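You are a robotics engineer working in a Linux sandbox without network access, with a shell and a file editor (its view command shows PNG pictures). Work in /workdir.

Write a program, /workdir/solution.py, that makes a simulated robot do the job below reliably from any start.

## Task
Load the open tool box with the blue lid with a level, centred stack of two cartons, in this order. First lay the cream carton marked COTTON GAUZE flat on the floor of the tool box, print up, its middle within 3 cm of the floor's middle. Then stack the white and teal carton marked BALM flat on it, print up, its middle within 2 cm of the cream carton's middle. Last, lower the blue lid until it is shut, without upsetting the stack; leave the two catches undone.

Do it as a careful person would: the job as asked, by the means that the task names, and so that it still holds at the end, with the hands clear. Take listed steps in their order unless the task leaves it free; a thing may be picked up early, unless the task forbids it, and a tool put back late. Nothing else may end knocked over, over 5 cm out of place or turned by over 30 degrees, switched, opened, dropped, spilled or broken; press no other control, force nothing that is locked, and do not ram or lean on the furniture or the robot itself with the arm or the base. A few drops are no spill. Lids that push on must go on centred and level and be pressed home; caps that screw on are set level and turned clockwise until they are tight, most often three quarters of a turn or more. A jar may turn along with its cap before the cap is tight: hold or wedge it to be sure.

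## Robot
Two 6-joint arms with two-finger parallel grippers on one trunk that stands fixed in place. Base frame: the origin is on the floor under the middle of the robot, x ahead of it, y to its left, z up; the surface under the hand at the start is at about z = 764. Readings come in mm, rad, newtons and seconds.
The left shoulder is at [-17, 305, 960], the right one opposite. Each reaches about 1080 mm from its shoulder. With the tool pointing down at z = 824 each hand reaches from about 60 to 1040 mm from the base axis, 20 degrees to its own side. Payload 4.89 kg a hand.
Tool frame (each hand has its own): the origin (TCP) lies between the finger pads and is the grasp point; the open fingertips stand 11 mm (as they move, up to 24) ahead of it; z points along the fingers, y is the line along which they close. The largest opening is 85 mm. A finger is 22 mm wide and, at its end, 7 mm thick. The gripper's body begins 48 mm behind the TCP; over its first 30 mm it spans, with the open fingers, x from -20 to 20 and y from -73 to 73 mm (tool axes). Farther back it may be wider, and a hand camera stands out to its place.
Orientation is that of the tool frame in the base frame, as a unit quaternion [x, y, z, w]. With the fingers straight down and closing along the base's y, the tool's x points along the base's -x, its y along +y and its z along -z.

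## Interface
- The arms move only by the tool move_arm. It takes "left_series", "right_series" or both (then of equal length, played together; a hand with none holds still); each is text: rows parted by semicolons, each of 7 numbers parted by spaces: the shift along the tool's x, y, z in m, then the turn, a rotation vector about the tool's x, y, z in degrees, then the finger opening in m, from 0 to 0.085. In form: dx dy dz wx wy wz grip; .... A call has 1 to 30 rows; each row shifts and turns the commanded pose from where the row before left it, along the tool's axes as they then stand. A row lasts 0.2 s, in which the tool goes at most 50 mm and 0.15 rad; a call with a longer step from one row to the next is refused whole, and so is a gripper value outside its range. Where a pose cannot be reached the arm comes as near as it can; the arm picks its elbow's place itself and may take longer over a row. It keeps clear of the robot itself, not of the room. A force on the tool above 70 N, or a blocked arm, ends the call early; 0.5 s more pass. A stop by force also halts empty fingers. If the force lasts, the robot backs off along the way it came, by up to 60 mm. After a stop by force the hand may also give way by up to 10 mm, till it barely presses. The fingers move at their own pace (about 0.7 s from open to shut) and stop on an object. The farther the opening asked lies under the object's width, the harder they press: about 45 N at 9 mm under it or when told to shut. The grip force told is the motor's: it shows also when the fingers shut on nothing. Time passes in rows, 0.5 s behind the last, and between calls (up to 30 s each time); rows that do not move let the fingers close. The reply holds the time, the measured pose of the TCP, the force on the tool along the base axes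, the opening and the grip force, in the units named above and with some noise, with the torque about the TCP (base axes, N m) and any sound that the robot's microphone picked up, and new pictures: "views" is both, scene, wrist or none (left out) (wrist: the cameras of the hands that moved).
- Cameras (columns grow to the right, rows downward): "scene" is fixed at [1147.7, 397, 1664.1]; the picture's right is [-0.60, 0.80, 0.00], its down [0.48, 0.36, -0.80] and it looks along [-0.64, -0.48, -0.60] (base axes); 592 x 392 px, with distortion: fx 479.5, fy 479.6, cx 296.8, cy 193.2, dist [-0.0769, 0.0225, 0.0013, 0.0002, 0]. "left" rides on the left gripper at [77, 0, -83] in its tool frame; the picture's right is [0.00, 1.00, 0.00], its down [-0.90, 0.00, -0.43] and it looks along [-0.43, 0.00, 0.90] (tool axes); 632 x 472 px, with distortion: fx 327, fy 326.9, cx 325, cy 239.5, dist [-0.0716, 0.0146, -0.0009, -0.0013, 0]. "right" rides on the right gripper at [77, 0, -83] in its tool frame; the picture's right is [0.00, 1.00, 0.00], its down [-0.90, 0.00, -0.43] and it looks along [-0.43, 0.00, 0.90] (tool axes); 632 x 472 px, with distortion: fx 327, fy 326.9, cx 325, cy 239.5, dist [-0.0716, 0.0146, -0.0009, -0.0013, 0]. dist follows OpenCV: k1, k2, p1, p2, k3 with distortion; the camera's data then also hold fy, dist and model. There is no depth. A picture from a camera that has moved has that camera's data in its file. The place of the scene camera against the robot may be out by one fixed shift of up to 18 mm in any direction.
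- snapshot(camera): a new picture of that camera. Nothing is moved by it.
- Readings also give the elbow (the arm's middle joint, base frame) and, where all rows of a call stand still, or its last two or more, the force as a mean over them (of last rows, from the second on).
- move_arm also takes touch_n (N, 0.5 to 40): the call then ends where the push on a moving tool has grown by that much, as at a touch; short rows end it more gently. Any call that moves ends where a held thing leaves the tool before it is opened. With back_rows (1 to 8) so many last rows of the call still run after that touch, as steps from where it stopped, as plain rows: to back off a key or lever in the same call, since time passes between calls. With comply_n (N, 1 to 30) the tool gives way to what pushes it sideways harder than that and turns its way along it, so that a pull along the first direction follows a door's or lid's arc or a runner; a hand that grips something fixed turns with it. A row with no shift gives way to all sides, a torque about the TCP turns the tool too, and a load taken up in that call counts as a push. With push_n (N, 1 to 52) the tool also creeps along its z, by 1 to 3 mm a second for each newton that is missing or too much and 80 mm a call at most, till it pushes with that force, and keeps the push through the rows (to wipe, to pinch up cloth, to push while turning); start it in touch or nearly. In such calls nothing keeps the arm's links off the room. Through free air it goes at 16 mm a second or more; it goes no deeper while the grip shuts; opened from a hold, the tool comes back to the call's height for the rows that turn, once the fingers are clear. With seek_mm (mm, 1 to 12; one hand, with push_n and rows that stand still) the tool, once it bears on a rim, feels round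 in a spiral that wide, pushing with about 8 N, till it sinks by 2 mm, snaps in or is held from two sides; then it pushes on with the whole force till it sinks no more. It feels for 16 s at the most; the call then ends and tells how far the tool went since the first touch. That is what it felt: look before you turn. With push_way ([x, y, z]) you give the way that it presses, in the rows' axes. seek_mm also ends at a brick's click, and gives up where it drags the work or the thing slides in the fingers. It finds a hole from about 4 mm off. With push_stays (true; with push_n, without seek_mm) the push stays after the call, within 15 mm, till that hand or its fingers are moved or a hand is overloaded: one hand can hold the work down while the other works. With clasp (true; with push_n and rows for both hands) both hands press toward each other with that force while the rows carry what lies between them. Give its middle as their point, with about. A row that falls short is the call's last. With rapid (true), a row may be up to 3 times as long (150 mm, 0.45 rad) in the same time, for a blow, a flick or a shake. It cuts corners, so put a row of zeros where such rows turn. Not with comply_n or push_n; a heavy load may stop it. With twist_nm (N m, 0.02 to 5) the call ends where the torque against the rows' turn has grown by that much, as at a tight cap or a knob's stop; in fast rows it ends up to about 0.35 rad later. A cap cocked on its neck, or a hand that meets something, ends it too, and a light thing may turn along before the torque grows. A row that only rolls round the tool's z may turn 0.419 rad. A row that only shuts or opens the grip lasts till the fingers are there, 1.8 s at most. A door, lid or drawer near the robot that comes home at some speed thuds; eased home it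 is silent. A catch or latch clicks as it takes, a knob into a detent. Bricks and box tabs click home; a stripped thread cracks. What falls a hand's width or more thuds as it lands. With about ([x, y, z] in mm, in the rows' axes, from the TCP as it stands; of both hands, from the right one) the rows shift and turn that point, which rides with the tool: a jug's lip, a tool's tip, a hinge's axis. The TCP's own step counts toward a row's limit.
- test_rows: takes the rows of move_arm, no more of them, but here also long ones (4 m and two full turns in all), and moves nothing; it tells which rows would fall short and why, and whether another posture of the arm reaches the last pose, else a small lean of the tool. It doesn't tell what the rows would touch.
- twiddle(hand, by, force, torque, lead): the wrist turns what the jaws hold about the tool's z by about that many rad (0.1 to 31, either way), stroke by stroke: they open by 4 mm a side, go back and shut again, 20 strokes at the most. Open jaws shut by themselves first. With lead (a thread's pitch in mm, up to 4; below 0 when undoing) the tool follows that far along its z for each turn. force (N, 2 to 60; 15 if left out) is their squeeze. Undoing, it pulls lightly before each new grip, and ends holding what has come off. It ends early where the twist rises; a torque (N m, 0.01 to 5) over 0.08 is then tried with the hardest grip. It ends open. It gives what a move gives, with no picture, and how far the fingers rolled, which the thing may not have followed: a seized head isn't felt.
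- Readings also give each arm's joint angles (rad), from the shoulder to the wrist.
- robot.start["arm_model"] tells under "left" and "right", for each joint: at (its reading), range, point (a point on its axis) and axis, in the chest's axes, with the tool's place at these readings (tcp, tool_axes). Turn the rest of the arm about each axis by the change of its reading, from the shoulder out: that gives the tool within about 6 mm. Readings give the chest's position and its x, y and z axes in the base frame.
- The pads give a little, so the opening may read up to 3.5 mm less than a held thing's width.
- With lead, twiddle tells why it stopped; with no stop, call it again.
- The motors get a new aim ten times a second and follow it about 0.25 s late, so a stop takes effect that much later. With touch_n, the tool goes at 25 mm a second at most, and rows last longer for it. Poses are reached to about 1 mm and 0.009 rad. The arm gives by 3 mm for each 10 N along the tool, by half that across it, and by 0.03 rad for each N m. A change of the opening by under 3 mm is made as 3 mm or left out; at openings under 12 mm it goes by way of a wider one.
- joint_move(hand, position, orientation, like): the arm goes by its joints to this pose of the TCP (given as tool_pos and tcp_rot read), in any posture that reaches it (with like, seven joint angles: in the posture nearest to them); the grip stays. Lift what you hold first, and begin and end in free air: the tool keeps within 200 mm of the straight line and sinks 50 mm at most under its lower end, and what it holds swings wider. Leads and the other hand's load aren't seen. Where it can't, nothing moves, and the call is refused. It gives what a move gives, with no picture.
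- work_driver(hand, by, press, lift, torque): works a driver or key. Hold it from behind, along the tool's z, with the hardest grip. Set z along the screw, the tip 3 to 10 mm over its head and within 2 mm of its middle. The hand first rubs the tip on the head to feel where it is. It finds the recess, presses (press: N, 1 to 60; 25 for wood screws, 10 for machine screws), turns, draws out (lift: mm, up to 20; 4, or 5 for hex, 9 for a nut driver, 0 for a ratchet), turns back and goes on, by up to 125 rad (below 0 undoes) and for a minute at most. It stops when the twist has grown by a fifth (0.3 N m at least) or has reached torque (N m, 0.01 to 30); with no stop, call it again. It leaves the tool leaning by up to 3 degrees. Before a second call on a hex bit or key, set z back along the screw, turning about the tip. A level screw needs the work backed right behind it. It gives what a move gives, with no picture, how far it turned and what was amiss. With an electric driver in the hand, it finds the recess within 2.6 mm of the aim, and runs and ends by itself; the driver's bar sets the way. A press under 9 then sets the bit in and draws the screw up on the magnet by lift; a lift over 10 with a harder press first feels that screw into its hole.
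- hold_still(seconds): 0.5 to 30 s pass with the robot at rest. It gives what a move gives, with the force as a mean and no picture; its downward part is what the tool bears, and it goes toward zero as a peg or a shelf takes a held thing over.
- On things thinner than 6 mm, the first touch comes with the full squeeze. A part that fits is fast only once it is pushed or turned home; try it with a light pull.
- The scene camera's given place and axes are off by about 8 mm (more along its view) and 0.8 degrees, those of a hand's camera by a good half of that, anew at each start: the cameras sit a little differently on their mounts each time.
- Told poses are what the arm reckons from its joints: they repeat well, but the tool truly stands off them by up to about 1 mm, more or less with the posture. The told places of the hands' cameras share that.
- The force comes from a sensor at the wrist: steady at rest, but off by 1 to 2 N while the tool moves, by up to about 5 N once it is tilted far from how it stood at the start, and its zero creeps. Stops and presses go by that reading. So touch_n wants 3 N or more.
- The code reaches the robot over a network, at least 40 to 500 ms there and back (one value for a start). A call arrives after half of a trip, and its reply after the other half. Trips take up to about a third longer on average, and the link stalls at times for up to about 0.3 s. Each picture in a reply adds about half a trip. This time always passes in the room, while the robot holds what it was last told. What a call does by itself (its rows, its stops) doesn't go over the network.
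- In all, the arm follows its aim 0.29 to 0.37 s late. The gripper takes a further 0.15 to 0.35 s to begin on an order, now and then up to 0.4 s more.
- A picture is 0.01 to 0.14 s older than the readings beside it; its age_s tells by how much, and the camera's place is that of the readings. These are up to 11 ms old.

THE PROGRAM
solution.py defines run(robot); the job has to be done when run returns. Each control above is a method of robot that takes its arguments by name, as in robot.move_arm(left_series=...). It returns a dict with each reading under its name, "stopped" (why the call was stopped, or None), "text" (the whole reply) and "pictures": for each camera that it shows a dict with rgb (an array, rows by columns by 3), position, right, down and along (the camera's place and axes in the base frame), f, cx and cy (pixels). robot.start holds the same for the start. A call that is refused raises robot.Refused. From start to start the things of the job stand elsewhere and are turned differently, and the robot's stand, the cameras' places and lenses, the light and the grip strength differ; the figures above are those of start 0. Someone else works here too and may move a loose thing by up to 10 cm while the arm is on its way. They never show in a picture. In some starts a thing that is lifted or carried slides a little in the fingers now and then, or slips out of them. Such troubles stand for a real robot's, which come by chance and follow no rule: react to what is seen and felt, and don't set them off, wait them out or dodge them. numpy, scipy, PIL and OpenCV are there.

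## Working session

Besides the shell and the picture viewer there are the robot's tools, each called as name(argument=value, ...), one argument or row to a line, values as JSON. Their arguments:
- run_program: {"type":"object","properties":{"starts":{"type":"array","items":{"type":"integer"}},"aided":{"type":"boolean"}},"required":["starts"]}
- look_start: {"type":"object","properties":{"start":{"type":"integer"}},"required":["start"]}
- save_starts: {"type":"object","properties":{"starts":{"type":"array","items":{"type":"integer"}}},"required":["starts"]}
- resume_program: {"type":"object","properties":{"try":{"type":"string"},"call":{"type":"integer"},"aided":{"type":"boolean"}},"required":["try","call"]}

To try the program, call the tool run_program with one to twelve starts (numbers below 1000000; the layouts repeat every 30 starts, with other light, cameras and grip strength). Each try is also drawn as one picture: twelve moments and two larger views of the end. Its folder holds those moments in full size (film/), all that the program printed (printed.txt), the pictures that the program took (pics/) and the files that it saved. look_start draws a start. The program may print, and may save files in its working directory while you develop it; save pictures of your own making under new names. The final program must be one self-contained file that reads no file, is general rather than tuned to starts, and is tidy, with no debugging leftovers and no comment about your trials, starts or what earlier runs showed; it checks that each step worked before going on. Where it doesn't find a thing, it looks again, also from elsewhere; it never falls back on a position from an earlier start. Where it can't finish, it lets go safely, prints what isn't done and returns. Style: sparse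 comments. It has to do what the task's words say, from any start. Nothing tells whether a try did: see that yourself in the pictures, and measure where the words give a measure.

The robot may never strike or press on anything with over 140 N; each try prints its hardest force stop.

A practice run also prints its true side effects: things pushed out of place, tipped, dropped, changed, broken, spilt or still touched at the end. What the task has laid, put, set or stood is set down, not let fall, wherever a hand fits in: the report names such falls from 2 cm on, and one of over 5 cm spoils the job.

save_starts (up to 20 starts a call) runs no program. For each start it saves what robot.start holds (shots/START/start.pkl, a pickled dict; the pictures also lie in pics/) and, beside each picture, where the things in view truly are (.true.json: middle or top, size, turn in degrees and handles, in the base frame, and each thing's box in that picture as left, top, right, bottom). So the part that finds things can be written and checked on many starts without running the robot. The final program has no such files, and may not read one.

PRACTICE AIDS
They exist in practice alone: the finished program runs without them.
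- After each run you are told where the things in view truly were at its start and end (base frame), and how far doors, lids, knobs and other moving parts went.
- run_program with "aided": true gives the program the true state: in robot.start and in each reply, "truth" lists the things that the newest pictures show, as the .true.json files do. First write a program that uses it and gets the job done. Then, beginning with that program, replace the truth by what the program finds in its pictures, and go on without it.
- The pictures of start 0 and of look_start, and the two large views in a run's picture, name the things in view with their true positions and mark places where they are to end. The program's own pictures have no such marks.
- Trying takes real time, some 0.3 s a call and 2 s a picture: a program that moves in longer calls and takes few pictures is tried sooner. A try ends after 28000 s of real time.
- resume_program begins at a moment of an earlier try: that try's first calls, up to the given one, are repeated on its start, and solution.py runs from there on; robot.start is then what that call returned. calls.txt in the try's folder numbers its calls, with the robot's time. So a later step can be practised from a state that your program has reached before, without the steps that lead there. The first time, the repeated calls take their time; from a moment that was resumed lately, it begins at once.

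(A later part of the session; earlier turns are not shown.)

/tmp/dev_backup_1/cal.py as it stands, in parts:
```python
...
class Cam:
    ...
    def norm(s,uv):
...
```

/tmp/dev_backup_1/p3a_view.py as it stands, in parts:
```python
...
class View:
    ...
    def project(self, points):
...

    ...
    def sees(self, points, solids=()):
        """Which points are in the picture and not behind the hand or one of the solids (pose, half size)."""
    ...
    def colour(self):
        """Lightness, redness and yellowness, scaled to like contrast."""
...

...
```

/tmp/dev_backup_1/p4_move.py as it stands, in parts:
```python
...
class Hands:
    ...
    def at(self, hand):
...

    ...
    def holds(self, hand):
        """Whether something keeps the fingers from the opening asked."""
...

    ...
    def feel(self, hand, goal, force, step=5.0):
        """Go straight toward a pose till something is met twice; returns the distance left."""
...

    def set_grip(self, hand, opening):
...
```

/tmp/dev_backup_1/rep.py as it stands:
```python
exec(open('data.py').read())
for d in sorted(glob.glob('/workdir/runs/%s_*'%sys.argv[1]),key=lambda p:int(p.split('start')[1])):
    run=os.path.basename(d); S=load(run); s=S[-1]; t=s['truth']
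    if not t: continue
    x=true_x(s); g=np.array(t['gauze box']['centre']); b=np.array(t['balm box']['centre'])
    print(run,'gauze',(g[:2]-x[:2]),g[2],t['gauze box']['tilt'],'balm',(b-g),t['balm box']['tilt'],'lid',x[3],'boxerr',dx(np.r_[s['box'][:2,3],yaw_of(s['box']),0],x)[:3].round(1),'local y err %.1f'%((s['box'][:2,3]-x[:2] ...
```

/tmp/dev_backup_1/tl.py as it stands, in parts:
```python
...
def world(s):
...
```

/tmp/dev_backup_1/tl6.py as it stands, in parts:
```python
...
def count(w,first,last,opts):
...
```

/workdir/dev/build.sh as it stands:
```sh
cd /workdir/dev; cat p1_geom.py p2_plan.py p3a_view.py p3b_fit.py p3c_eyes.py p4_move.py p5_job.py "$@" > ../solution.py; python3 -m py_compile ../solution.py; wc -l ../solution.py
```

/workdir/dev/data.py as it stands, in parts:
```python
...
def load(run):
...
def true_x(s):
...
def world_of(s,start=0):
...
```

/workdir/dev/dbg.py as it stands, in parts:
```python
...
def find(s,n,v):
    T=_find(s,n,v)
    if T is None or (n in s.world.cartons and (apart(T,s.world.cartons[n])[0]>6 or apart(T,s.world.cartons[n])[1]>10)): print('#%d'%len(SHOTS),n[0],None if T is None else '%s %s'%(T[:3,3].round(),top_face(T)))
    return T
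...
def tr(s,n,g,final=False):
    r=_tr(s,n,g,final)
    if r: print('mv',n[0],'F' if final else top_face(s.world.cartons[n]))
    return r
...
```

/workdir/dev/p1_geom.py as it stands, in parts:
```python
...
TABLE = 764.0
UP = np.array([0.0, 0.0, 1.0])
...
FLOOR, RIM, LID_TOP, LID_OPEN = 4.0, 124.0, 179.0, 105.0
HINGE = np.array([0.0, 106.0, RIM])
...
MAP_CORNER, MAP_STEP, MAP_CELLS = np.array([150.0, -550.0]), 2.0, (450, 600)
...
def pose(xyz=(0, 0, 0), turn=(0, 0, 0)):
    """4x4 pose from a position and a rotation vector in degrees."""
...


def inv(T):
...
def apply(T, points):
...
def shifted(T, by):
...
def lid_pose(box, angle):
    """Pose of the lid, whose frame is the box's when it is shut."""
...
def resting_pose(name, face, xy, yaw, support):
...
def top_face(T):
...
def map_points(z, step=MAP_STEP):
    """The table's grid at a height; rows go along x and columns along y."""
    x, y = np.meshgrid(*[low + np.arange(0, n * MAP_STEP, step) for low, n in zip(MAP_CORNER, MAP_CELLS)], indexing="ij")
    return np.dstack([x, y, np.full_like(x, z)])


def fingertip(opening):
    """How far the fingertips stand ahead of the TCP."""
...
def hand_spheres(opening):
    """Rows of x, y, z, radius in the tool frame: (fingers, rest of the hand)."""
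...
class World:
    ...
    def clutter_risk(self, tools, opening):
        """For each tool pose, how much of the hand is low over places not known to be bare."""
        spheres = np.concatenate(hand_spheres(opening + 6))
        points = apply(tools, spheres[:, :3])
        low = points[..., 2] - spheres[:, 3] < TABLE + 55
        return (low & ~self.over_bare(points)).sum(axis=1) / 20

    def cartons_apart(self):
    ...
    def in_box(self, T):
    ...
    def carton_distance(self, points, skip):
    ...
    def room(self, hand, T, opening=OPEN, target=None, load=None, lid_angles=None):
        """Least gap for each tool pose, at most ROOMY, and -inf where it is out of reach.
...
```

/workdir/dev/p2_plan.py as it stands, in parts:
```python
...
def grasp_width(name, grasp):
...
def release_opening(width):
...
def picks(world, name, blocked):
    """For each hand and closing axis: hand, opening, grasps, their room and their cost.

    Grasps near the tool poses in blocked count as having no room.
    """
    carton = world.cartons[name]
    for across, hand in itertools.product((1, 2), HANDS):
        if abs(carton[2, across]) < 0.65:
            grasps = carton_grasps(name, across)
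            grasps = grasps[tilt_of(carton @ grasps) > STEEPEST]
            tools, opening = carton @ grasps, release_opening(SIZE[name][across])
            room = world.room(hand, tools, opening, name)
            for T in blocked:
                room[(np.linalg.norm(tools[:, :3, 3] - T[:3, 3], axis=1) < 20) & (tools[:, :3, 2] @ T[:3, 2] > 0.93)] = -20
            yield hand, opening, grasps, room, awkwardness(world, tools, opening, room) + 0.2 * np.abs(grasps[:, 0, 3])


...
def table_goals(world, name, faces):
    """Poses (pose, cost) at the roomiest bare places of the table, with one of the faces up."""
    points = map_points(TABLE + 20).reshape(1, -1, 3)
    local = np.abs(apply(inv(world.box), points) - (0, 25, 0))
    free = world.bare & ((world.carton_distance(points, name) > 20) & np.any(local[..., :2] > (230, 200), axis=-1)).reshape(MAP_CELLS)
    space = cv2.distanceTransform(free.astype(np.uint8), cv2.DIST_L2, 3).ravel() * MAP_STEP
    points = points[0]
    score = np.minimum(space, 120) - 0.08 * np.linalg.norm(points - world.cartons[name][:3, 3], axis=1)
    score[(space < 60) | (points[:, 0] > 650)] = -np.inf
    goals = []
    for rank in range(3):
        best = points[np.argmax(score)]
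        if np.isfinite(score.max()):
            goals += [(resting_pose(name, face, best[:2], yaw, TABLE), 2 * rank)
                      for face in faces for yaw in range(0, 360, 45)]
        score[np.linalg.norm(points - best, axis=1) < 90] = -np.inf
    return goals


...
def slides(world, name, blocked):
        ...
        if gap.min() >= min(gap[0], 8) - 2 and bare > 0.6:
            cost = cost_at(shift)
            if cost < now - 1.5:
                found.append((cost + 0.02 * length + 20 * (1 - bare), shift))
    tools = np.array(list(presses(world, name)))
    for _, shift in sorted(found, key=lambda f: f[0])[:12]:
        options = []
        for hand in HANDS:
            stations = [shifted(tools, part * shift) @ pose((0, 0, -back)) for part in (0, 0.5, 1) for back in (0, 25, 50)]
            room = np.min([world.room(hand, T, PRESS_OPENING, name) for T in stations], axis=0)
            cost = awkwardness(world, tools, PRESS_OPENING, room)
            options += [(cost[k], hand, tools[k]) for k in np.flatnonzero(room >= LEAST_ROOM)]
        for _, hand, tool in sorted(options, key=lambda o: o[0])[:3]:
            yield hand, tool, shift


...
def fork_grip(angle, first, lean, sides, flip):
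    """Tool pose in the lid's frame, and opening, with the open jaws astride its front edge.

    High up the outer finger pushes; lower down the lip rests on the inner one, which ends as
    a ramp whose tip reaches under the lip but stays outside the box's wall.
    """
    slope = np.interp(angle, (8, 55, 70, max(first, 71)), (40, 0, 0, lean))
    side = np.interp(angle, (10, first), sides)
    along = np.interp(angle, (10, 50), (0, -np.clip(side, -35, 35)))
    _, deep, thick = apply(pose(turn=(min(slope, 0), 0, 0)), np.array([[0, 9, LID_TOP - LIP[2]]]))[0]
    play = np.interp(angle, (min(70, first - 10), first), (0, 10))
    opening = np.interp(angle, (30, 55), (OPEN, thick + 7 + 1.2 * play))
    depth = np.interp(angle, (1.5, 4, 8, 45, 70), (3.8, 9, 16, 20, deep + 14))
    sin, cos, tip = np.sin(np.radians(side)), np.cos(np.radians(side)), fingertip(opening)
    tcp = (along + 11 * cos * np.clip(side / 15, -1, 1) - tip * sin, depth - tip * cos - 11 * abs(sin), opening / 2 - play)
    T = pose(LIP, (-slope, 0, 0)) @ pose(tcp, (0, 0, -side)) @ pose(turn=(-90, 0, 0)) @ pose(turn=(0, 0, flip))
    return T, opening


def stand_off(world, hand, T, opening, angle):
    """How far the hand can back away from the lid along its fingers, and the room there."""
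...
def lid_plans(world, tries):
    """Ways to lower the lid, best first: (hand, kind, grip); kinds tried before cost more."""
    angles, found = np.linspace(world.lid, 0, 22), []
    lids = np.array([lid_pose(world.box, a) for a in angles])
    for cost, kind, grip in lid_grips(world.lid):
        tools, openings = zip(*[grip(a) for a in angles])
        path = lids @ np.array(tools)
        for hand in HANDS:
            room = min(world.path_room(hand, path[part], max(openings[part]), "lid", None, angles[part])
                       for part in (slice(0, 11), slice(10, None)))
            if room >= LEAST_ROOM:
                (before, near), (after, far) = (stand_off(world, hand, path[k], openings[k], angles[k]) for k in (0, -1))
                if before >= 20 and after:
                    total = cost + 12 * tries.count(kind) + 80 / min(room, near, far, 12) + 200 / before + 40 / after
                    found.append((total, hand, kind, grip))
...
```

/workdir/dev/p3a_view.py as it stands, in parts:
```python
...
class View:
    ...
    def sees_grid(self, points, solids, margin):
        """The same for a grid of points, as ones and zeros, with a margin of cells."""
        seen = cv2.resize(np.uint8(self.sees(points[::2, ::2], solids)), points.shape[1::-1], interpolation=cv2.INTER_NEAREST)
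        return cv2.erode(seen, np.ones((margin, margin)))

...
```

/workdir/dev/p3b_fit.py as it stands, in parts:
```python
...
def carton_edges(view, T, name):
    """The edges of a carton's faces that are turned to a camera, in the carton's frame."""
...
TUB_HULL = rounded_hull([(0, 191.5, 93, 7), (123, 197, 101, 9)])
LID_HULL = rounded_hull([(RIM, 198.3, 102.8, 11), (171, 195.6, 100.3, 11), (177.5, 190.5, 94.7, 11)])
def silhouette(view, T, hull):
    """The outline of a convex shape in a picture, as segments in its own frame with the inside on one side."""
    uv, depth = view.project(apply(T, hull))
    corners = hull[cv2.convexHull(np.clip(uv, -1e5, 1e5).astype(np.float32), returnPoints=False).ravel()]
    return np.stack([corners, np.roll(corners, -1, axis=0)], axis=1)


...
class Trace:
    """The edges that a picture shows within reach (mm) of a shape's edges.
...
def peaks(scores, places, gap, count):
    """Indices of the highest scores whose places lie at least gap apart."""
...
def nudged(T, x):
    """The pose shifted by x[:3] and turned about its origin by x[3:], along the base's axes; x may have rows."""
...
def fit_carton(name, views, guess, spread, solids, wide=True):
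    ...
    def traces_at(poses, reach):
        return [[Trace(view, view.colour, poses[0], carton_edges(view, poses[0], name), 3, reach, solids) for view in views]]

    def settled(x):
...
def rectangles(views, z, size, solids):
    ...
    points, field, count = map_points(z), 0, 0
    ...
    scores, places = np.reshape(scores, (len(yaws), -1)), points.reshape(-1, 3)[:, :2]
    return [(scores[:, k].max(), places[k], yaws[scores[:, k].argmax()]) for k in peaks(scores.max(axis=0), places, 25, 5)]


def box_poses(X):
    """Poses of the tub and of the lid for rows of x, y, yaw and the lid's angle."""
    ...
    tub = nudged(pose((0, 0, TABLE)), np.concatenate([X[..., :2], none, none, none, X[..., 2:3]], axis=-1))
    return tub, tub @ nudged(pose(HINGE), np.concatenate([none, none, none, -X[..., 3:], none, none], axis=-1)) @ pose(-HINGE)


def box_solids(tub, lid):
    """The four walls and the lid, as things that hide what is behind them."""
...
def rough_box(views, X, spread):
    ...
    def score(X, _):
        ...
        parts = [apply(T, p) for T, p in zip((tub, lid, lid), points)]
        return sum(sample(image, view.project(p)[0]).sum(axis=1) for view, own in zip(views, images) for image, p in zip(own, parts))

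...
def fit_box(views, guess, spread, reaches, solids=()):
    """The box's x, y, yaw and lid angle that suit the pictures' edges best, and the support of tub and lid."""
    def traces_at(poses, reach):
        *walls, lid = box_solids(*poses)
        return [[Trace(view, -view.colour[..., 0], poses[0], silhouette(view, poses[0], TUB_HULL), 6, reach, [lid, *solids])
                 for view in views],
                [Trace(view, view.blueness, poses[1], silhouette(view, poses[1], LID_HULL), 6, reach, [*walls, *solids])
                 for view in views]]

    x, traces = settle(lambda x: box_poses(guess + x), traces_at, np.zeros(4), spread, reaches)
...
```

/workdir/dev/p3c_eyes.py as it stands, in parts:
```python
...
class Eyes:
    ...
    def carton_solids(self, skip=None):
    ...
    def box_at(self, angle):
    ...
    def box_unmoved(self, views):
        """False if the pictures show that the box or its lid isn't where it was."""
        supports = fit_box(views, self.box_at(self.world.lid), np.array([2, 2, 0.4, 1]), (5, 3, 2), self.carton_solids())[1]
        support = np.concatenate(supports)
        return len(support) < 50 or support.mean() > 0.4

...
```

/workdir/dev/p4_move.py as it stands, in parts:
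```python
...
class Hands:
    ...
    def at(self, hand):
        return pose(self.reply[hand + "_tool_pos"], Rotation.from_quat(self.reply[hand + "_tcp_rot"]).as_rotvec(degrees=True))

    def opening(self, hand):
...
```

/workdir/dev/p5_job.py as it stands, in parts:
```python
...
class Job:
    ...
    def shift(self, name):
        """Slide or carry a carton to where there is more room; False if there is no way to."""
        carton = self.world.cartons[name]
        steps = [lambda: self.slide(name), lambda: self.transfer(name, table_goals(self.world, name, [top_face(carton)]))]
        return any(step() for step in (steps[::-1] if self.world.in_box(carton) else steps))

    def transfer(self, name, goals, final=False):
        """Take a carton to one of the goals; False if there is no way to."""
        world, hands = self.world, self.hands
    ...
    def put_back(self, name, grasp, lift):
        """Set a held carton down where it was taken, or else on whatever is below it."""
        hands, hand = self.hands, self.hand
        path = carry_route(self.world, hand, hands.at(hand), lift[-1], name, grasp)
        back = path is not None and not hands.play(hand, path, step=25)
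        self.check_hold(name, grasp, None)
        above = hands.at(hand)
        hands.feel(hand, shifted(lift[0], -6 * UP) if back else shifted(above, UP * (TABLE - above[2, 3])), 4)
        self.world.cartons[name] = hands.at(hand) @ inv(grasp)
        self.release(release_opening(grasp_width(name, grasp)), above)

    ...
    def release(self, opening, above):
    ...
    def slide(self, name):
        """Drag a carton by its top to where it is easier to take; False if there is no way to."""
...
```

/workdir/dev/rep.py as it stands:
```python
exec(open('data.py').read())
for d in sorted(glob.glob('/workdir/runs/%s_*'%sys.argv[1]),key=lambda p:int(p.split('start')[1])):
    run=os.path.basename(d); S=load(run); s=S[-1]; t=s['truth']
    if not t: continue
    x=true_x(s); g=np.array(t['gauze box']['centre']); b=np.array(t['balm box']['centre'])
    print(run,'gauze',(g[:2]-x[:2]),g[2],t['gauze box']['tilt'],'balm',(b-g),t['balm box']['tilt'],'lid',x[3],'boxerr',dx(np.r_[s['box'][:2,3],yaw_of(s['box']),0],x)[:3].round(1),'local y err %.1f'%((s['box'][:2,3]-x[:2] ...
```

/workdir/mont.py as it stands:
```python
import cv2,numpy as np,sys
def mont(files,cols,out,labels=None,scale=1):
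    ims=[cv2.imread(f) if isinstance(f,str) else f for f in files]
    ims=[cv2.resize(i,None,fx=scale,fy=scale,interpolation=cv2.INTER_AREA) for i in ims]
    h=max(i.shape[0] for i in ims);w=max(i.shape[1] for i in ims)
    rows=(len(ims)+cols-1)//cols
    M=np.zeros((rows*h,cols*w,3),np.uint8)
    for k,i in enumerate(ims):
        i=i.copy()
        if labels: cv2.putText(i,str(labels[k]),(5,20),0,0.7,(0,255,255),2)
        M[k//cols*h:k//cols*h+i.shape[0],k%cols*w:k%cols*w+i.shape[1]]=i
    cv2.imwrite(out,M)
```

```bash
cd /workdir/dev; python3 - <<'E'
def sub(f,a,b):
    s=open(f).read(); assert s.count(a)==1,(f,a,s.count(a)); open(f,'w').write(s.replace(a,b))
sub('p1_geom.py','''    x, y = np.meshgrid(*[low + np.arange(0, n * MAP_STEP, step) for low, n in zip(MAP_CORNER, MAP_CELLS)], indexing="ij")
''','''    ticks = [low + np.arange(0, n * MAP_STEP, step) for low, n in zip(MAP_CORNER, MAP_CELLS)]
    x, y = np.meshgrid(*ticks, indexing="ij")
''')
f='p2_plan.py'
sub(f,'''                room[(np.linalg.norm(tools[:, :3, 3] - T[:3, 3], axis=1) < 20) & (tools[:, :3, 2] @ T[:3, 2] > 0.93)] = -20
''','''                near = np.linalg.norm(tools[:, :3, 3] - T[:3, 3], axis=1) < 20
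                room[near & (tools[:, :3, 2] @ T[:3, 2] > 0.93)] = -20
''')
sub(f,'''    free = world.bare & ((world.carton_distance(points, name) > 20) & np.any(local[..., :2] > (230, 200), axis=-1)).reshape(MAP_CELLS)
''','''    clear = (world.carton_distance(points, name) > 20) & np.any(local[..., :2] > (230, 200), axis=-1)
    free = world.bare & clear.reshape(MAP_CELLS)
''')
sub(f,'''            stations = [shifted(tools, part * shift) @ pose((0, 0, -back)) for part in (0, 0.5, 1) for back in (0, 25, 50)]
''','''            stations = [shifted(tools, part * shift) @ pose((0, 0, -back))
                        for part in (0, 0.5, 1) for back in (0, 25, 50)]
''')
sub(f,'''    tcp = (along + 11 * cos * np.clip(side / 15, -1, 1) - tip * sin, depth - tip * cos - 11 * abs(sin), opening / 2 - play)
''','''    along += 11 * cos * np.clip(side / 15, -1, 1)
    tcp = (along - tip * sin, depth - tip * cos - 11 * abs(sin), opening / 2 - play)
''')
sub(f,'''                (before, near), (after, far) = (stand_off(world, hand, path[k], openings[k], angles[k]) for k in (0, -1))
''','''                before, near = stand_off(world, hand, path[0], openings[0], angles[0])
                after, far = stand_off(world, hand, path[-1], openings[-1], angles[-1])
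''')
sub('p3a_view.py','''        seen = cv2.resize(np.uint8(self.sees(points[::2, ::2], solids)), points.shape[1::-1], interpolation=cv2.INTER_NEAREST)
''','''        coarse = np.uint8(self.sees(points[::2, ::2], solids))
        seen = cv2.resize(coarse, points.shape[1::-1], interpolation=cv2.INTER_NEAREST)
''')
f='p3b_fit.py'
sub(f,'''        return [[Trace(view, view.colour, poses[0], carton_edges(view, poses[0], name), 3, reach, solids) for view in views]]
''','''        T, = poses
        return [[Trace(view, view.colour, T, carton_edges(view, T, name), 3, reach, solids) for view in views]]
''')
sub(f,'''    return [(scores[:, k].max(), places[k], yaws[scores[:, k].argmax()]) for k in peaks(scores.max(axis=0), places, 25, 5)]
''','''    best = scores.max(axis=0)
    return [(best[k], places[k], yaws[scores[:, k].argmax()]) for k in peaks(best, places, 25, 5)]
''')
sub(f,'''    return tub, tub @ nudged(pose(HINGE), np.concatenate([none, none, none, -X[..., 3:], none, none], axis=-1)) @ pose(-HINGE)
''','''    hinge = nudged(pose(HINGE), np.concatenate([none, none, none, -X[..., 3:], none, none], axis=-1))
    return tub, tub @ hinge @ pose(-HINGE)
''')
sub(f,'''.sum(axis=1) for view, own in zip(views, images) for image, p in zip(own, parts))''','''.sum(axis=1)
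                   for view, own in zip(views, images) for image, p in zip(own, parts))''')
sub(f,'''        *walls, lid = box_solids(*poses)
        return [[Trace(view, -view.colour[..., 0], poses[0], silhouette(view, poses[0], TUB_HULL), 6, reach, [lid, *solids])
                 for view in views],
                [Trace(view, view.blueness, poses[1], silhouette(view, poses[1], LID_HULL), 6, reach, [*walls, *solids])
                 for view in views]]
''','''        (tub, lid), (*walls, cover) = poses, box_solids(*poses)
        return [[Trace(view, -view.colour[..., 0], tub, silhouette(view, tub, TUB_HULL), 6, reach, [cover, *solids])
                 for view in views],
                [Trace(view, view.blueness, lid, silhouette(view, lid, LID_HULL), 6, reach, [*walls, *solids])
                 for view in views]]
''')
sub(f,"    uv, depth = view.project(apply(T, hull))\n","    uv = view.project(apply(T, hull))[0]\n")
sub('p3c_eyes.py','''        supports = fit_box(views, self.box_at(self.world.lid), np.array([2, 2, 0.4, 1]), (5, 3, 2), self.carton_solids())[1]
        support = np.concatenate(supports)
''','''        guess, spread = self.box_at(self.world.lid), np.array([2, 2, 0.4, 1])
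        support = np.concatenate(fit_box(views, guess, spread, (5, 3, 2), self.carton_solids())[1])
''')
sub('p4_move.py','''        return pose(self.reply[hand + "_tool_pos"], Rotation.from_quat(self.reply[hand + "_tcp_rot"]).as_rotvec(degrees=True))
''','''        turn = Rotation.from_quat(self.reply[hand + "_tcp_rot"]).as_rotvec(degrees=True)
        return pose(self.reply[hand + "_tool_pos"], turn)
''')
f='p5_job.py'
sub(f,'''        carton = self.world.cartons[name]
        steps = [lambda: self.slide(name), lambda: self.transfer(name, table_goals(self.world, name, [top_face(carton)]))]
        return any(step() for step in (steps[::-1] if self.world.in_box(carton) else steps))
''','''        carton = self.world.cartons[name]
        goals = table_goals(self.world, name, [top_face(carton)])
        if self.world.in_box(carton):
            return self.transfer(name, goals) or self.slide(name)
        return self.slide(name) or self.transfer(name, goals)
''')
sub(f,'''        hand = self.hand
        if not self.hands.holds(hand):
            self.hands.set_grip(hand, release_opening(grasp_width(name, grasp)))
            below = (self.hands.at(hand) @ inv(grasp))[:2, 3]
            self.world.cartons[name] = resting_pose(name, "print", below, 0, TABLE)
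            self.blocked[name] = []
            self.hands.feel(hand, shifted(self.hands.at(hand), UP * max(0, TABLE + RIM + 90 - self.hands.at(hand)[2, 3])), 8, 10)
''','''        at = self.hands.at(self.hand)
        if not self.hands.holds(self.hand):
            self.world.cartons[name] = resting_pose(name, "print", (at @ inv(grasp))[:2, 3], 0, TABLE)
            self.blocked[name] = []
            self.release(release_opening(grasp_width(name, grasp)), shifted(at, UP * max(0, TABLE + RIM + 90 - at[2, 3])))
''')
sub(f,'''            self.release(release_opening(grasp_width(name, grasp)), shifted(at, UP * max(0, TABLE + RIM + 90 - at[2, 3])))
''','''            clear = shifted(at, UP * max(0, TABLE + RIM + 90 - at[2, 3]))
            self.release(release_opening(grasp_width(name, grasp)), clear)
''')
s=open('dbg.py').read()
s=s.replace("    if r: print('mv',n[0],'F' if final else top_face(s.world.cartons[n]))","    if r and not final: print('mv',n[0],top_face(s.world.cartons[n]))").replace("[0]>6 or","[0]>8 or")
open('dbg.py','w').write(s)
E
sh build.sh dbg.py; awk 'length>120' p[1-5]*.py; rm -rf ../runs/021_*/shots.pks; df -h /workdir | tail -1
```

```text
1639 ../solution.py
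/dev/vda        252G  4.6G   77G   6% /
```

run_program(
  starts=[95,108,117,116,109,100,111,110,92,93],
  aided=true,
)

```text
start 95: the program ran to its end; ended at 389 s after 122 calls; force stops 0; side effects: none; picture: runs/025_start95/film.png
truly, at the start (base frame, mm): gauze box middle [443.0, -105.0, 786.0], turned -90.0 degrees; tool box top [662.0, -45.0, 768.0], turned 86.0 degrees; balm box middle [288.0, 302.0, 784.0], turned -90.0 degrees; tool box lid middle [488.0, -34.0, 983.0], turned to 105.0 degrees (shut 0.0, open 105.0)
truly, at the end (base frame, mm): tool box lid middle [662.0, -46.0, 930.0], turned to -0.0 degrees (shut 0.0, open 105.0)
truly, parts that move: tool box lid turns from 0 (shut) to 105 (open) degrees: 105 at the start, -0 to 105 on the way, -0 at the end; left tool box catch turns from 0 (shut) to 100 (open) degrees: 100 at the start, 100 to 100 on the way, 100 at the end; right tool box catch turns from 0 (shut) to 100 (open) degrees: 100 at the start, 100 to 100 on the way, 100 at the end; spray bottle trigger turns from 0 (shut) to 20 (open) degrees: -0 at the start, -0 to -0 on the way, -0 at the end
t109+4.8  the held thin [ 304.  -87. 1082.] heard: thud
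Looking again: the gauze carton slipped out of the fingers
#17 g [325. -87. 786.] print
#23 g [659. -45. 792.] print
t235+6.4  the held thin [ 415.  196. 1166.] heard: thud
Looking again: the balm carton slipped out of the fingers
#28 b [499. 318. 783.] print
lid 104 26 ('left', 'bar')
Done.

start 108: the program ran to its end; ended at 222 s after 70 calls; force stops 0; side effects: none; picture: runs/025_start108/film.png
truly, at the start (base frame, mm): gauze box middle [444.0, -26.0, 786.0], turned -90.0 degrees; tool box top [836.0, -108.0, 768.0], turned 172.0 degrees; balm box middle [342.0, 250.0, 784.0], turned -90.0 degrees; tool box lid middle [810.0, -281.0, 983.0], turned to 105.0 degrees (shut 0.0, open 105.0)
truly, at the end (base frame, mm): tool box lid middle [836.0, -105.0, 930.0], turned to -0.0 degrees (shut 0.0, open 105.0)
truly, parts that move: tool box lid turns from 0 (shut) to 105 (open) degrees: 105 at the start, -0 to 105 on the way, -0 at the end; right tool box catch turns from 0 (shut) to 100 (open) degrees: 100 at the start, 100 to 100 on the way, 100 at the end; left tool box catch turns from 0 (shut) to 100 (open) degrees: 100 at the start, 100 to 100 on the way, 100 at the end; spray bottle trigger turns from 0 (shut) to 20 (open) degrees: -0 at the start, -0 to -0 on the way, -0 at the end
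#14 g [ 836. -108.  792.] print
lid 104 7 ('left', 'fork')
Done.

start 117: the program ran to its end; ended at 227 s after 74 calls; force stops 0; side effects: none; picture: runs/025_start117/film.png
truly, at the start (base frame, mm): gauze box middle [393.0, 3.0, 786.0], turned -90.0 degrees; tool box top [882.0, -178.0, 768.0], turned 169.0 degrees; balm box middle [271.0, 257.0, 784.0], turned -90.0 degrees; tool box lid middle [849.0, -349.0, 983.0], turned to 105.0 degrees (shut 0.0, open 105.0)
truly, at the end (base frame, mm): gauze box middle [882.0, -179.0, 790.0], turned 169.0 degrees; balm box middle [881.0, -180.0, 833.0], turned 169.0 degrees; tool box lid middle [883.0, -176.0, 930.0], turned to -0.0 degrees (shut 0.0, open 105.0)
truly, parts that move: tool box lid turns from 0 (shut) to 105 (open) degrees: 105 at the start, -0 to 105 on the way, -0 at the end; right tool box catch turns from 0 (shut) to 100 (open) degrees: 100 at the start, 100 to 100 on the way, 100 at the end; spray bottle trigger turns from 0 (shut) to 20 (open) degrees: -0 at the start, -0 to -0 on the way, -0 at the end; left tool box catch turns from 0 (shut) to 100 (open) degrees: 100 at the start, 100 to 100 on the way, 100 at the end
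#14 g [ 882. -179.  792.] print
#20 b [ 881. -179.  835.] print
lid 104 4 ('right', 'bar')
Done.

start 116: the program ran to its end; ended at 266 s after 80 calls; force stops 0; side effects: none; picture: runs/025_start116/film.png
truly, at the start (base frame, mm): gauze box middle [470.0, 60.0, 786.0], turned -90.0 degrees; tool box top [705.0, -49.0, 768.0], turned -90.0 degrees; balm box middle [329.0, 376.0, 784.0], turned -90.0 degrees; tool box lid middle [880.0, -49.0, 983.0], turned to 105.0 degrees (shut 0.0, open 105.0); right tool box catch middle [570.0, -161.0, 855.0], turned to 100.0 degrees (shut 0.0, open 100.0); left tool box catch middle [571.0, 63.0, 855.0], turned to 100.0 degrees (shut 0.0, open 100.0)
truly, at the end (base frame, mm): gauze box middle [703.0, -46.0, 790.0], turned -90.0 degrees; balm box middle [703.0, -45.0, 833.0], turned 90.0 degrees; tool box lid middle [702.0, -49.0, 930.0], turned to -0.0 degrees (shut 0.0, open 105.0)
truly, parts that move: tool box lid turns from 0 (shut) to 105 (open) degrees: 105 at the start, -0 to 105 on the way, -0 at the end; right tool box catch turns from 0 (shut) to 100 (open) degrees: 100 at the start, 100 to 100 on the way, 100 at the end; left tool box catch turns from 0 (shut) to 100 (open) degrees: 100 at the start, 100 to 100 on the way, 100 at the end; spray bottle trigger turns from 0 (shut) to 20 (open) degrees: -0 at the start, -0 to -0 on the way, -0 at the end
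Looking again: the gauze carton isn't where it was
#12 g [536. 127. 787.] print
#24 b [704. -46. 834.] print
lid 106 14 ('right', 'fork')
Done.

start 109: the program ran to its end; ended at 251 s after 82 calls; force stops 0; side effects: none; picture: runs/025_start109/film.png
truly, at the start (base frame, mm): gauze box middle [336.0, 18.0, 786.0], turned -90.0 degrees; tool box top [661.0, -46.0, 768.0], turned 154.0 degrees; balm box middle [353.0, 470.0, 784.0], turned -90.0 degrees; tool box lid middle [584.0, -203.0, 983.0], turned to 105.0 degrees (shut 0.0, open 105.0)
truly, at the end (base frame, mm): tool box lid middle [662.0, -44.0, 930.0], turned to -0.0 degrees (shut 0.0, open 105.0)
truly, parts that move: tool box lid turns from 0 (shut) to 105 (open) degrees: 105 at the start, -0 to 105 on the way, -0 at the end; right tool box catch turns from 0 (shut) to 100 (open) degrees: 100 at the start, 100 to 100 on the way, 100 at the end; left tool box catch turns from 0 (shut) to 100 (open) degrees: 100 at the start, 100 to 100 on the way, 100 at the end; spray bottle trigger turns from 0 (shut) to 20 (open) degrees: -0 at the start, -0 to -0 on the way, -0 at the end
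Looking again: the balm carton isn't where it was
#19 b [265. 436. 783.] print
lid 105 7 ('left', 'fork')
Done.

start 100: the program ran to its end; ended at 240 s after 73 calls; force stops 0; side effects: none; picture: runs/025_start100/film.png
truly, at the start (base frame, mm): gauze box middle [369.0, 71.0, 786.0], turned -90.0 degrees; tool box top [696.0, -51.0, 768.0], turned -23.0 degrees; balm box middle [328.0, 240.0, 784.0], turned -90.0 degrees; tool box lid middle [765.0, 109.0, 983.0], turned to 105.0 degrees (shut 0.0, open 105.0); left tool box catch middle [540.0, -131.0, 855.0], turned to 100.0 degrees (shut 0.0, open 100.0)
truly, at the end (base frame, mm): gauze box middle [696.0, -51.0, 790.0], turned 157.0 degrees; tool box top [696.0, -51.0, 768.0], turned -23.0 degrees; balm box middle [697.0, -51.0, 833.0], turned -23.0 degrees; tool box lid middle [695.0, -54.0, 930.0], turned to -0.0 degrees (shut 0.0, open 105.0)
truly, parts that move: tool box lid turns from 0 (shut) to 105 (open) degrees: 105 at the start, -0 to 105 on the way, -0 at the end; left tool box catch turns from 0 (shut) to 100 (open) degrees: 100 at the start, 100 to 100 on the way, 100 at the end; right tool box catch turns from 0 (shut) to 100 (open) degrees: 100 at the start, 100 to 100 on the way, 100 at the end; spray bottle trigger turns from 0 (shut) to 20 (open) degrees: -0 at the start, -0 to -0 on the way, -0 at the end
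#14 g [695. -51. 790.] print
lid 105 17 ('right', 'fork')
Done.

start 111: the program ran to its end; ended at 276 s after 89 calls; force stops 0; side effects: none; picture: runs/025_start111/film.png
truly, at the start (base frame, mm): gauze box middle [279.0, 22.0, 786.0], turned -90.0 degrees; tool box top [660.0, -153.0, 768.0], turned -30.0 degrees; balm box middle [341.0, 202.0, 784.0], turned -90.0 degrees; tool box lid middle [747.0, -2.0, 983.0], turned to 105.0 degrees (shut 0.0, open 105.0); left tool box catch middle [496.0, -214.0, 855.0], turned to 100.0 degrees (shut 0.0, open 100.0); right tool box catch middle [690.0, -326.0, 855.0], turned to 100.0 degrees (shut 0.0, open 100.0)
truly, at the end (base frame, mm): gauze box middle [658.0, -152.0, 790.0], turned 150.0 degrees; tool box top [660.0, -153.0, 768.0], turned -30.0 degrees; balm box middle [659.0, -151.0, 833.0], turned -30.0 degrees; tool box lid middle [659.0, -155.0, 930.0], turned to -0.0 degrees (shut 0.0, open 105.0)
truly, parts that move: tool box lid turns from 0 (shut) to 105 (open) degrees: 105 at the start, -0 to 105 on the way, -0 at the end; left tool box catch turns from 0 (shut) to 100 (open) degrees: 100 at the start, 100 to 100 on the way, 100 at the end; right tool box catch turns from 0 (shut) to 100 (open) degrees: 100 at the start, 100 to 100 on the way, 100 at the end; spray bottle trigger turns from 0 (shut) to 20 (open) degrees: -0 at the start, -0 to -0 on the way, -0 at the end
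t64+1.8  the held thin [278.  23. 891.]
Looking again: the gauze carton slipped out of the fingers
#13 g [280.  22. 787.] print
#19 g [ 658. -152.  791.] print
lid 105 37 ('right', 'fork')
Done.

start 110: the program ran to its end; ended at 338 s after 112 calls; force stops 0; side effects: none; picture: runs/025_start110/film.png
truly, at the start (base frame, mm): gauze box middle [355.0, -168.0, 786.0], turned -90.0 degrees; tool box top [625.0, -74.0, 768.0], turned -175.0 degrees; balm box middle [357.0, 375.0, 784.0], turned -90.0 degrees; tool box lid middle [640.0, -248.0, 983.0], turned to 105.0 degrees (shut 0.0, open 105.0)
truly, at the end (base frame, mm): gauze box middle [626.0, -74.0, 790.0], turned 5.0 degrees; balm box middle [624.0, -74.0, 833.0], turned -175.0 degrees; tool box lid middle [625.0, -71.0, 930.0], turned to -0.0 degrees (shut 0.0, open 105.0)
truly, parts that move: tool box lid turns from 0 (shut) to 105 (open) degrees: 105 at the start, -0 to 105 on the way, -0 at the end; right tool box catch turns from 0 (shut) to 100 (open) degrees: 100 at the start, 100 to 100 on the way, 100 at the end; left tool box catch turns from 0 (shut) to 100 (open) degrees: 100 at the start, 100 to 100 on the way, 100 at the end; spray bottle trigger turns from 0 (shut) to 20 (open) degrees: -0 at the start, -0 to -0 on the way, -0 at the end
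#18 g [626. -74. 790.] print
t153+3.7  the held thin [422. 268. 967.] heard: thud
Looking again: the balm carton slipped out of the fingers
#23 b [401. 310. 784.] print
t193+1.8  the held thin [400. 310. 881.]
Looking again: the balm carton slipped out of the fingers
#28 b [401. 309. 783.] print
lid 105 38 ('right', 'fork')
Done.

start 92: the program ran to its end; ended at 200 s after 69 calls; force stops 0; side effects: none; picture: runs/025_start92/film.png
truly, at the start (base frame, mm): gauze box middle [419.0, -19.0, 786.0], turned -90.0 degrees; tool box top [750.0, -90.0, 768.0], turned 180.0 degrees; balm box middle [339.0, 25.0, 784.0], turned -90.0 degrees; tool box lid middle [750.0, -265.0, 983.0], turned to 105.0 degrees (shut 0.0, open 105.0)
truly, at the end (base frame, mm): tool box lid middle [750.0, -88.0, 930.0], turned to -0.0 degrees (shut 0.0, open 105.0)
truly, parts that move: tool box lid turns from 0 (shut) to 105 (open) degrees: 105 at the start, -0 to 105 on the way, -0 at the end; right tool box catch turns from 0 (shut) to 100 (open) degrees: 100 at the start, 100 to 100 on the way, 100 at the end; left tool box catch turns from 0 (shut) to 100 (open) degrees: 100 at the start, 100 to 100 on the way, 100 at the end; spray bottle trigger turns from 0 (shut) to 20 (open) degrees: -0 at the start, -0 to -0 on the way, -0 at the end
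#20 b [746. -93. 832.] print
lid 104 14 ('left', 'fork')
Done.

start 93: the program ran to its end; ended at 245 s after 84 calls; force stops 0; side effects: none; picture: runs/025_start93/film.png
truly, at the start (base frame, mm): gauze box middle [360.0, -74.0, 786.0], turned -90.0 degrees; tool box top [654.0, 9.0, 768.0], turned 172.0 degrees; balm box middle [436.0, 424.0, 784.0], turned -90.0 degrees; tool box lid middle [629.0, -164.0, 983.0], turned to 105.0 degrees (shut 0.0, open 105.0); right tool box catch middle [562.0, 158.0, 855.0], turned to 100.0 degrees (shut 0.0, open 100.0)
truly, at the end (base frame, mm): tool box lid middle [654.0, 12.0, 930.0], turned to -0.0 degrees (shut 0.0, open 105.0)
truly, parts that move: tool box lid turns from 0 (shut) to 105 (open) degrees: 105 at the start, -0 to 105 on the way, -0 at the end; right tool box catch turns from 0 (shut) to 100 (open) degrees: 100 at the start, 100 to 100 on the way, 100 at the end; left tool box catch turns from 0 (shut) to 100 (open) degrees: 100 at the start, 100 to 100 on the way, 100 at the end; spray bottle trigger turns from 0 (shut) to 20 (open) degrees: -0 at the start, -0 to -0 on the way, -0 at the end
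t49+4.4  the held thin [ 352.   76. 1014.] heard: thud
Looking again: the gauze carton slipped out of the fingers
#13 g [359.  26. 786.] print
#25 b [655.   6. 832.] print
lid 105 30 ('left', 'fork')
t219+5.4  [667.  95. 921.] heard: thud
Done.
```

```bash
cd /workdir/dev; python3 rep.py 025; cat > t93.py <<'E'
exec(open('data.py').read())
S=load('025_start93'); print([(i,s['tag'][-22:]) for i,s in enumerate(S)][-4:])
s=S[-3]; w=world_of(s,3); P=lid_plans(w,[]); print(P[0][2].keywords); B=box_poses(true_x(S[-1]))[0]
for a in (8,4,2,1.5,1,0,-1.5):
    T,o=P[0][2](a); T=lid_pose(w.box,a)@T; f=hand_spheres(o)[0]; p=apply(inv(B)@T,f[:,:3]); k=np.argsort(p[:,2])[:1]; tips=apply(inv(B)@T,np.array([(x,s_*o/2,fingertip(o)) for s_ in(-1,1) for x in(-11,11)])); tips=tips[np.argsort(tips[:,2])[:2]]
    print(a,T[:3,3],tips.round(1).tolist())
E
python3 t93.py; tail -12 ../runs/025_start93/calls.txt
```

```text
025_start92 gauze [-1. -2.] 790.0 0 balm [-2. -1. 43.] 0 lid -0.0 boxerr [-1.9 -1.5 -0.2] local y err 1.5
025_start93 gauze [ 0. -2.] 790.0 0 balm [ 0.  0. 43.] 0 lid -0.0 boxerr [ 0.3 -1.3 -0.3] local y err 1.2
025_start95 gauze [-2.  0.] 790.0 0 balm [ 0. -2. 43.] 0 lid -0.0 boxerr [1.4 0.1 0.2] local y err -1.4
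025_start100 gauze [0. 0.] 790.0 0 balm [ 1.  0. 43.] 0 lid -0.0 boxerr [ 0.3 -0.2 -0.1] local y err -0.1
025_start108 gauze [ 0. -1.] 790.0 0 balm [ 1.  0. 43.] 0 lid -0.0 boxerr [ 1.  -0.3 -0.5] local y err 0.1
025_start109 gauze [-2. -1.] 790.0 0 balm [-1.  1. 43.] 0 lid -0.0 boxerr [-0.6 -0.3 -0.3] local y err 0.5
025_start110 gauze [1. 0.] 790.0 0 balm [-2.  0. 43.] 0 lid -0.0 boxerr [-0.8  0.  -0.3] local y err -0.1
025_start111 gauze [-2.  1.] 790.0 0 balm [ 1.  1. 43.] 0 lid -0.0 boxerr [-0.   1.4  0.1] local y err 1.2
025_start116 gauze [-2.  3.] 790.0 0 balm [ 0.  1. 43.] 0 lid -0.0 boxerr [-0.2 -0.5 -0.1] local y err -0.2
025_start117 gauze [0. 0.] 790.0 0 balm [-1. -1. 43.] 0 lid -0.0 boxerr [1.  0.1 0. ] local y err -0.3
[(24, 'in/views_of/views_from'), (25, 'odule>/run/do/shut_lid'), (26, 'r>/views_of/views_from'), (27, 'r>/views_of/views_from')]
{'first': np.float64(104.74448427865615), 'lean': 0, 'sides': (0, -22), 'flip': 0}
8 [664.59  78.85 943.65] [[10.1, -94.9, 143.0], [-11.9, -94.8, 143.0]]
4 [665.81  87.24 935.97] [[10.1, -100.8, 133.7], [-11.9, -100.7, 133.7]]
2 [666.47  91.85 932.22] [[10.1, -104.1, 129.3], [-11.9, -104.0, 129.3]]
1.5 [666.64  92.99 931.24] [[10.1, -104.9, 128.1], [-11.9, -104.8, 128.1]]
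1 [666.69  93.36 929.56] [[10.1, -104.9, 126.3], [-11.9, -104.8, 126.3]]
0 [666.79  94.05 926.19] [[10.1, -104.9, 122.6], [-11.9, -104.8, 122.6]]
-1.5 [666.93  94.97 921.12] [[10.1, -104.8, 117.0], [-11.9, -104.7, 117.0]]
73 198.7 s snapshot
74 200.0 s move_arm
75 204.2 s move_arm
76 211.9 s move_arm
77 219.0 s move_arm
78 224.4 s move_arm
79 227.3 s move_arm
80 233.4 s move_arm
81 233.5 s snapshot
82 238.5 s move_arm
83 238.6 s snapshot
84 244.9 s move_arm
```

```bash
cd /workdir/dev; ls -la; cat build.sh; wc -l p*.py; ls /workdir
```

```text
total 288
drwxr-xr-x 2 agent agent  4096 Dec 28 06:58 .
drwxr-xr-x 8 agent agent  4096 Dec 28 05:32 ..
-rw-r--r-- 1 agent agent  4747 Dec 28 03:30 aid1.py
-rw-r--r-- 1 agent agent  2724 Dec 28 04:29 aid2.py
-rw-r--r-- 1 agent agent   181 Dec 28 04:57 build.sh
-rw-r--r-- 1 agent agent  3133 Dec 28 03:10 cal.py
-rw-r--r-- 1 agent agent  2944 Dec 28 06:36 data.py
-rw-r--r-- 1 agent agent  1966 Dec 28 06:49 dbg.py
-rw-r--r-- 1 agent agent   709 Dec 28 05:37 drop.py
-rw-r--r-- 1 agent agent   729 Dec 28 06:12 exp.py
-rw-r--r-- 1 agent agent  1135 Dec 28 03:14 gr.py
-rw-r--r-- 1 agent agent   666 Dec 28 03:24 lay.py
-rw-r--r-- 1 agent agent   555 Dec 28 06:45 lidonly.py
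-rw-r--r-- 1 agent agent  1349 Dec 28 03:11 ov.py
-rw-r--r-- 1 agent agent  1657 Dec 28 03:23 ov2.py
-rw-r--r-- 1 agent agent 13989 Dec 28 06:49 p1_geom.py
-rw-r--r-- 1 agent agent 17198 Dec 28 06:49 p2_plan.py
-rw-r--r-- 1 agent agent  8418 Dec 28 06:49 p3a_view.py
-rw-r--r-- 1 agent agent 13322 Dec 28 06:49 p3b_fit.py
-rw-r--r-- 1 agent agent  5261 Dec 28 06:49 p3c_eyes.py
-rw-r--r-- 1 agent agent  2269 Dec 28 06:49 p4_move.py
-rw-r--r-- 1 agent agent 17172 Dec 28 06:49 p5_job.py
-rw-r--r-- 1 agent agent   546 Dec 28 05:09 rep.py
-rw-r--r-- 1 agent agent   974 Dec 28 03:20 room.py
-rw-r--r-- 1 agent agent   609 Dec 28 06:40 t12.py
-rw-r--r-- 1 agent agent   679 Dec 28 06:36 t26.py
-rw-r--r-- 1 agent agent   957 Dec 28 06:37 t27.py
-rw-r--r-- 1 agent agent   689 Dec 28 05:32 t38.py
-rw-r--r-- 1 agent agent   530 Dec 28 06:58 t93.py
-rw-r--r-- 1 agent agent   611 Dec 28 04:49 tb.py
-rw-r--r-- 1 agent agent   733 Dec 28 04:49 tc.py
-rw-r--r-- 1 agent agent  1834 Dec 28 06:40 tcov.py
-rw-r--r-- 1 agent agent  1327 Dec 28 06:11 td.py
-rw-r--r-- 1 agent agent  2194 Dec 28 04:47 th.py
-rw-r--r-- 1 agent agent  1146 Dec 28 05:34 ti.py
-rw-r--r-- 1 agent agent  1771 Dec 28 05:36 ti2.py
-rw-r--r-- 1 agent agent   588 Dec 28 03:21 tk.py
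-rw-r--r-- 1 agent agent  1073 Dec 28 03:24 tl.py
-rw-r--r-- 1 agent agent  1461 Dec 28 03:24 tl2.py
-rw-r--r-- 1 agent agent   980 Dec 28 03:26 tl3.py
-rw-r--r-- 1 agent agent   383 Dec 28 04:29 tl4.py
-rw-r--r-- 1 agent agent   933 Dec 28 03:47 tl5.py
-rw-r--r-- 1 agent agent  1383 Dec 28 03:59 tl6.py
-rw-r--r-- 1 agent agent   734 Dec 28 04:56 tl7.py
-rw-r--r-- 1 agent agent  1442 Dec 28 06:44 tl8.py
-rw-r--r-- 1 agent agent  1282 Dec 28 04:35 tm.py
-rw-r--r-- 1 agent agent  1148 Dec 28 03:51 tp.py
-rw-r--r-- 1 agent agent   322 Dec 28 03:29 tp5.py
-rw-r--r-- 1 agent agent  1130 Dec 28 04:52 tt.py
-rw-r--r-- 1 agent agent   286 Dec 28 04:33 v1.py
-rw-r--r-- 1 agent agent   301 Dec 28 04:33 v2.py
-rw-r--r-- 1 agent agent   631 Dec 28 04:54 v3.py
-rw-r--r-- 1 agent agent   536 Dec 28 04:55 v4.py
-rw-r--r-- 1 agent agent  1927 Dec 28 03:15 xbase.py
cd /workdir/dev; cat p1_geom.py p2_plan.py p3a_view.py p3b_fit.py p3c_eyes.py p4_move.py p5_job.py "$@" > ../solution.py; python3 -m py_compile ../solution.py; wc -l ../solution.py
  315 p1_geom.py
  336 p2_plan.py
  160 p3a_view.py
  258 p3b_fit.py
  102 p3c_eyes.py
   54 p4_move.py
  373 p5_job.py
 1598 total
__pycache__
dev
m.png
mont.py
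pics
runs
shots
solution.py
start0
tab.py
```

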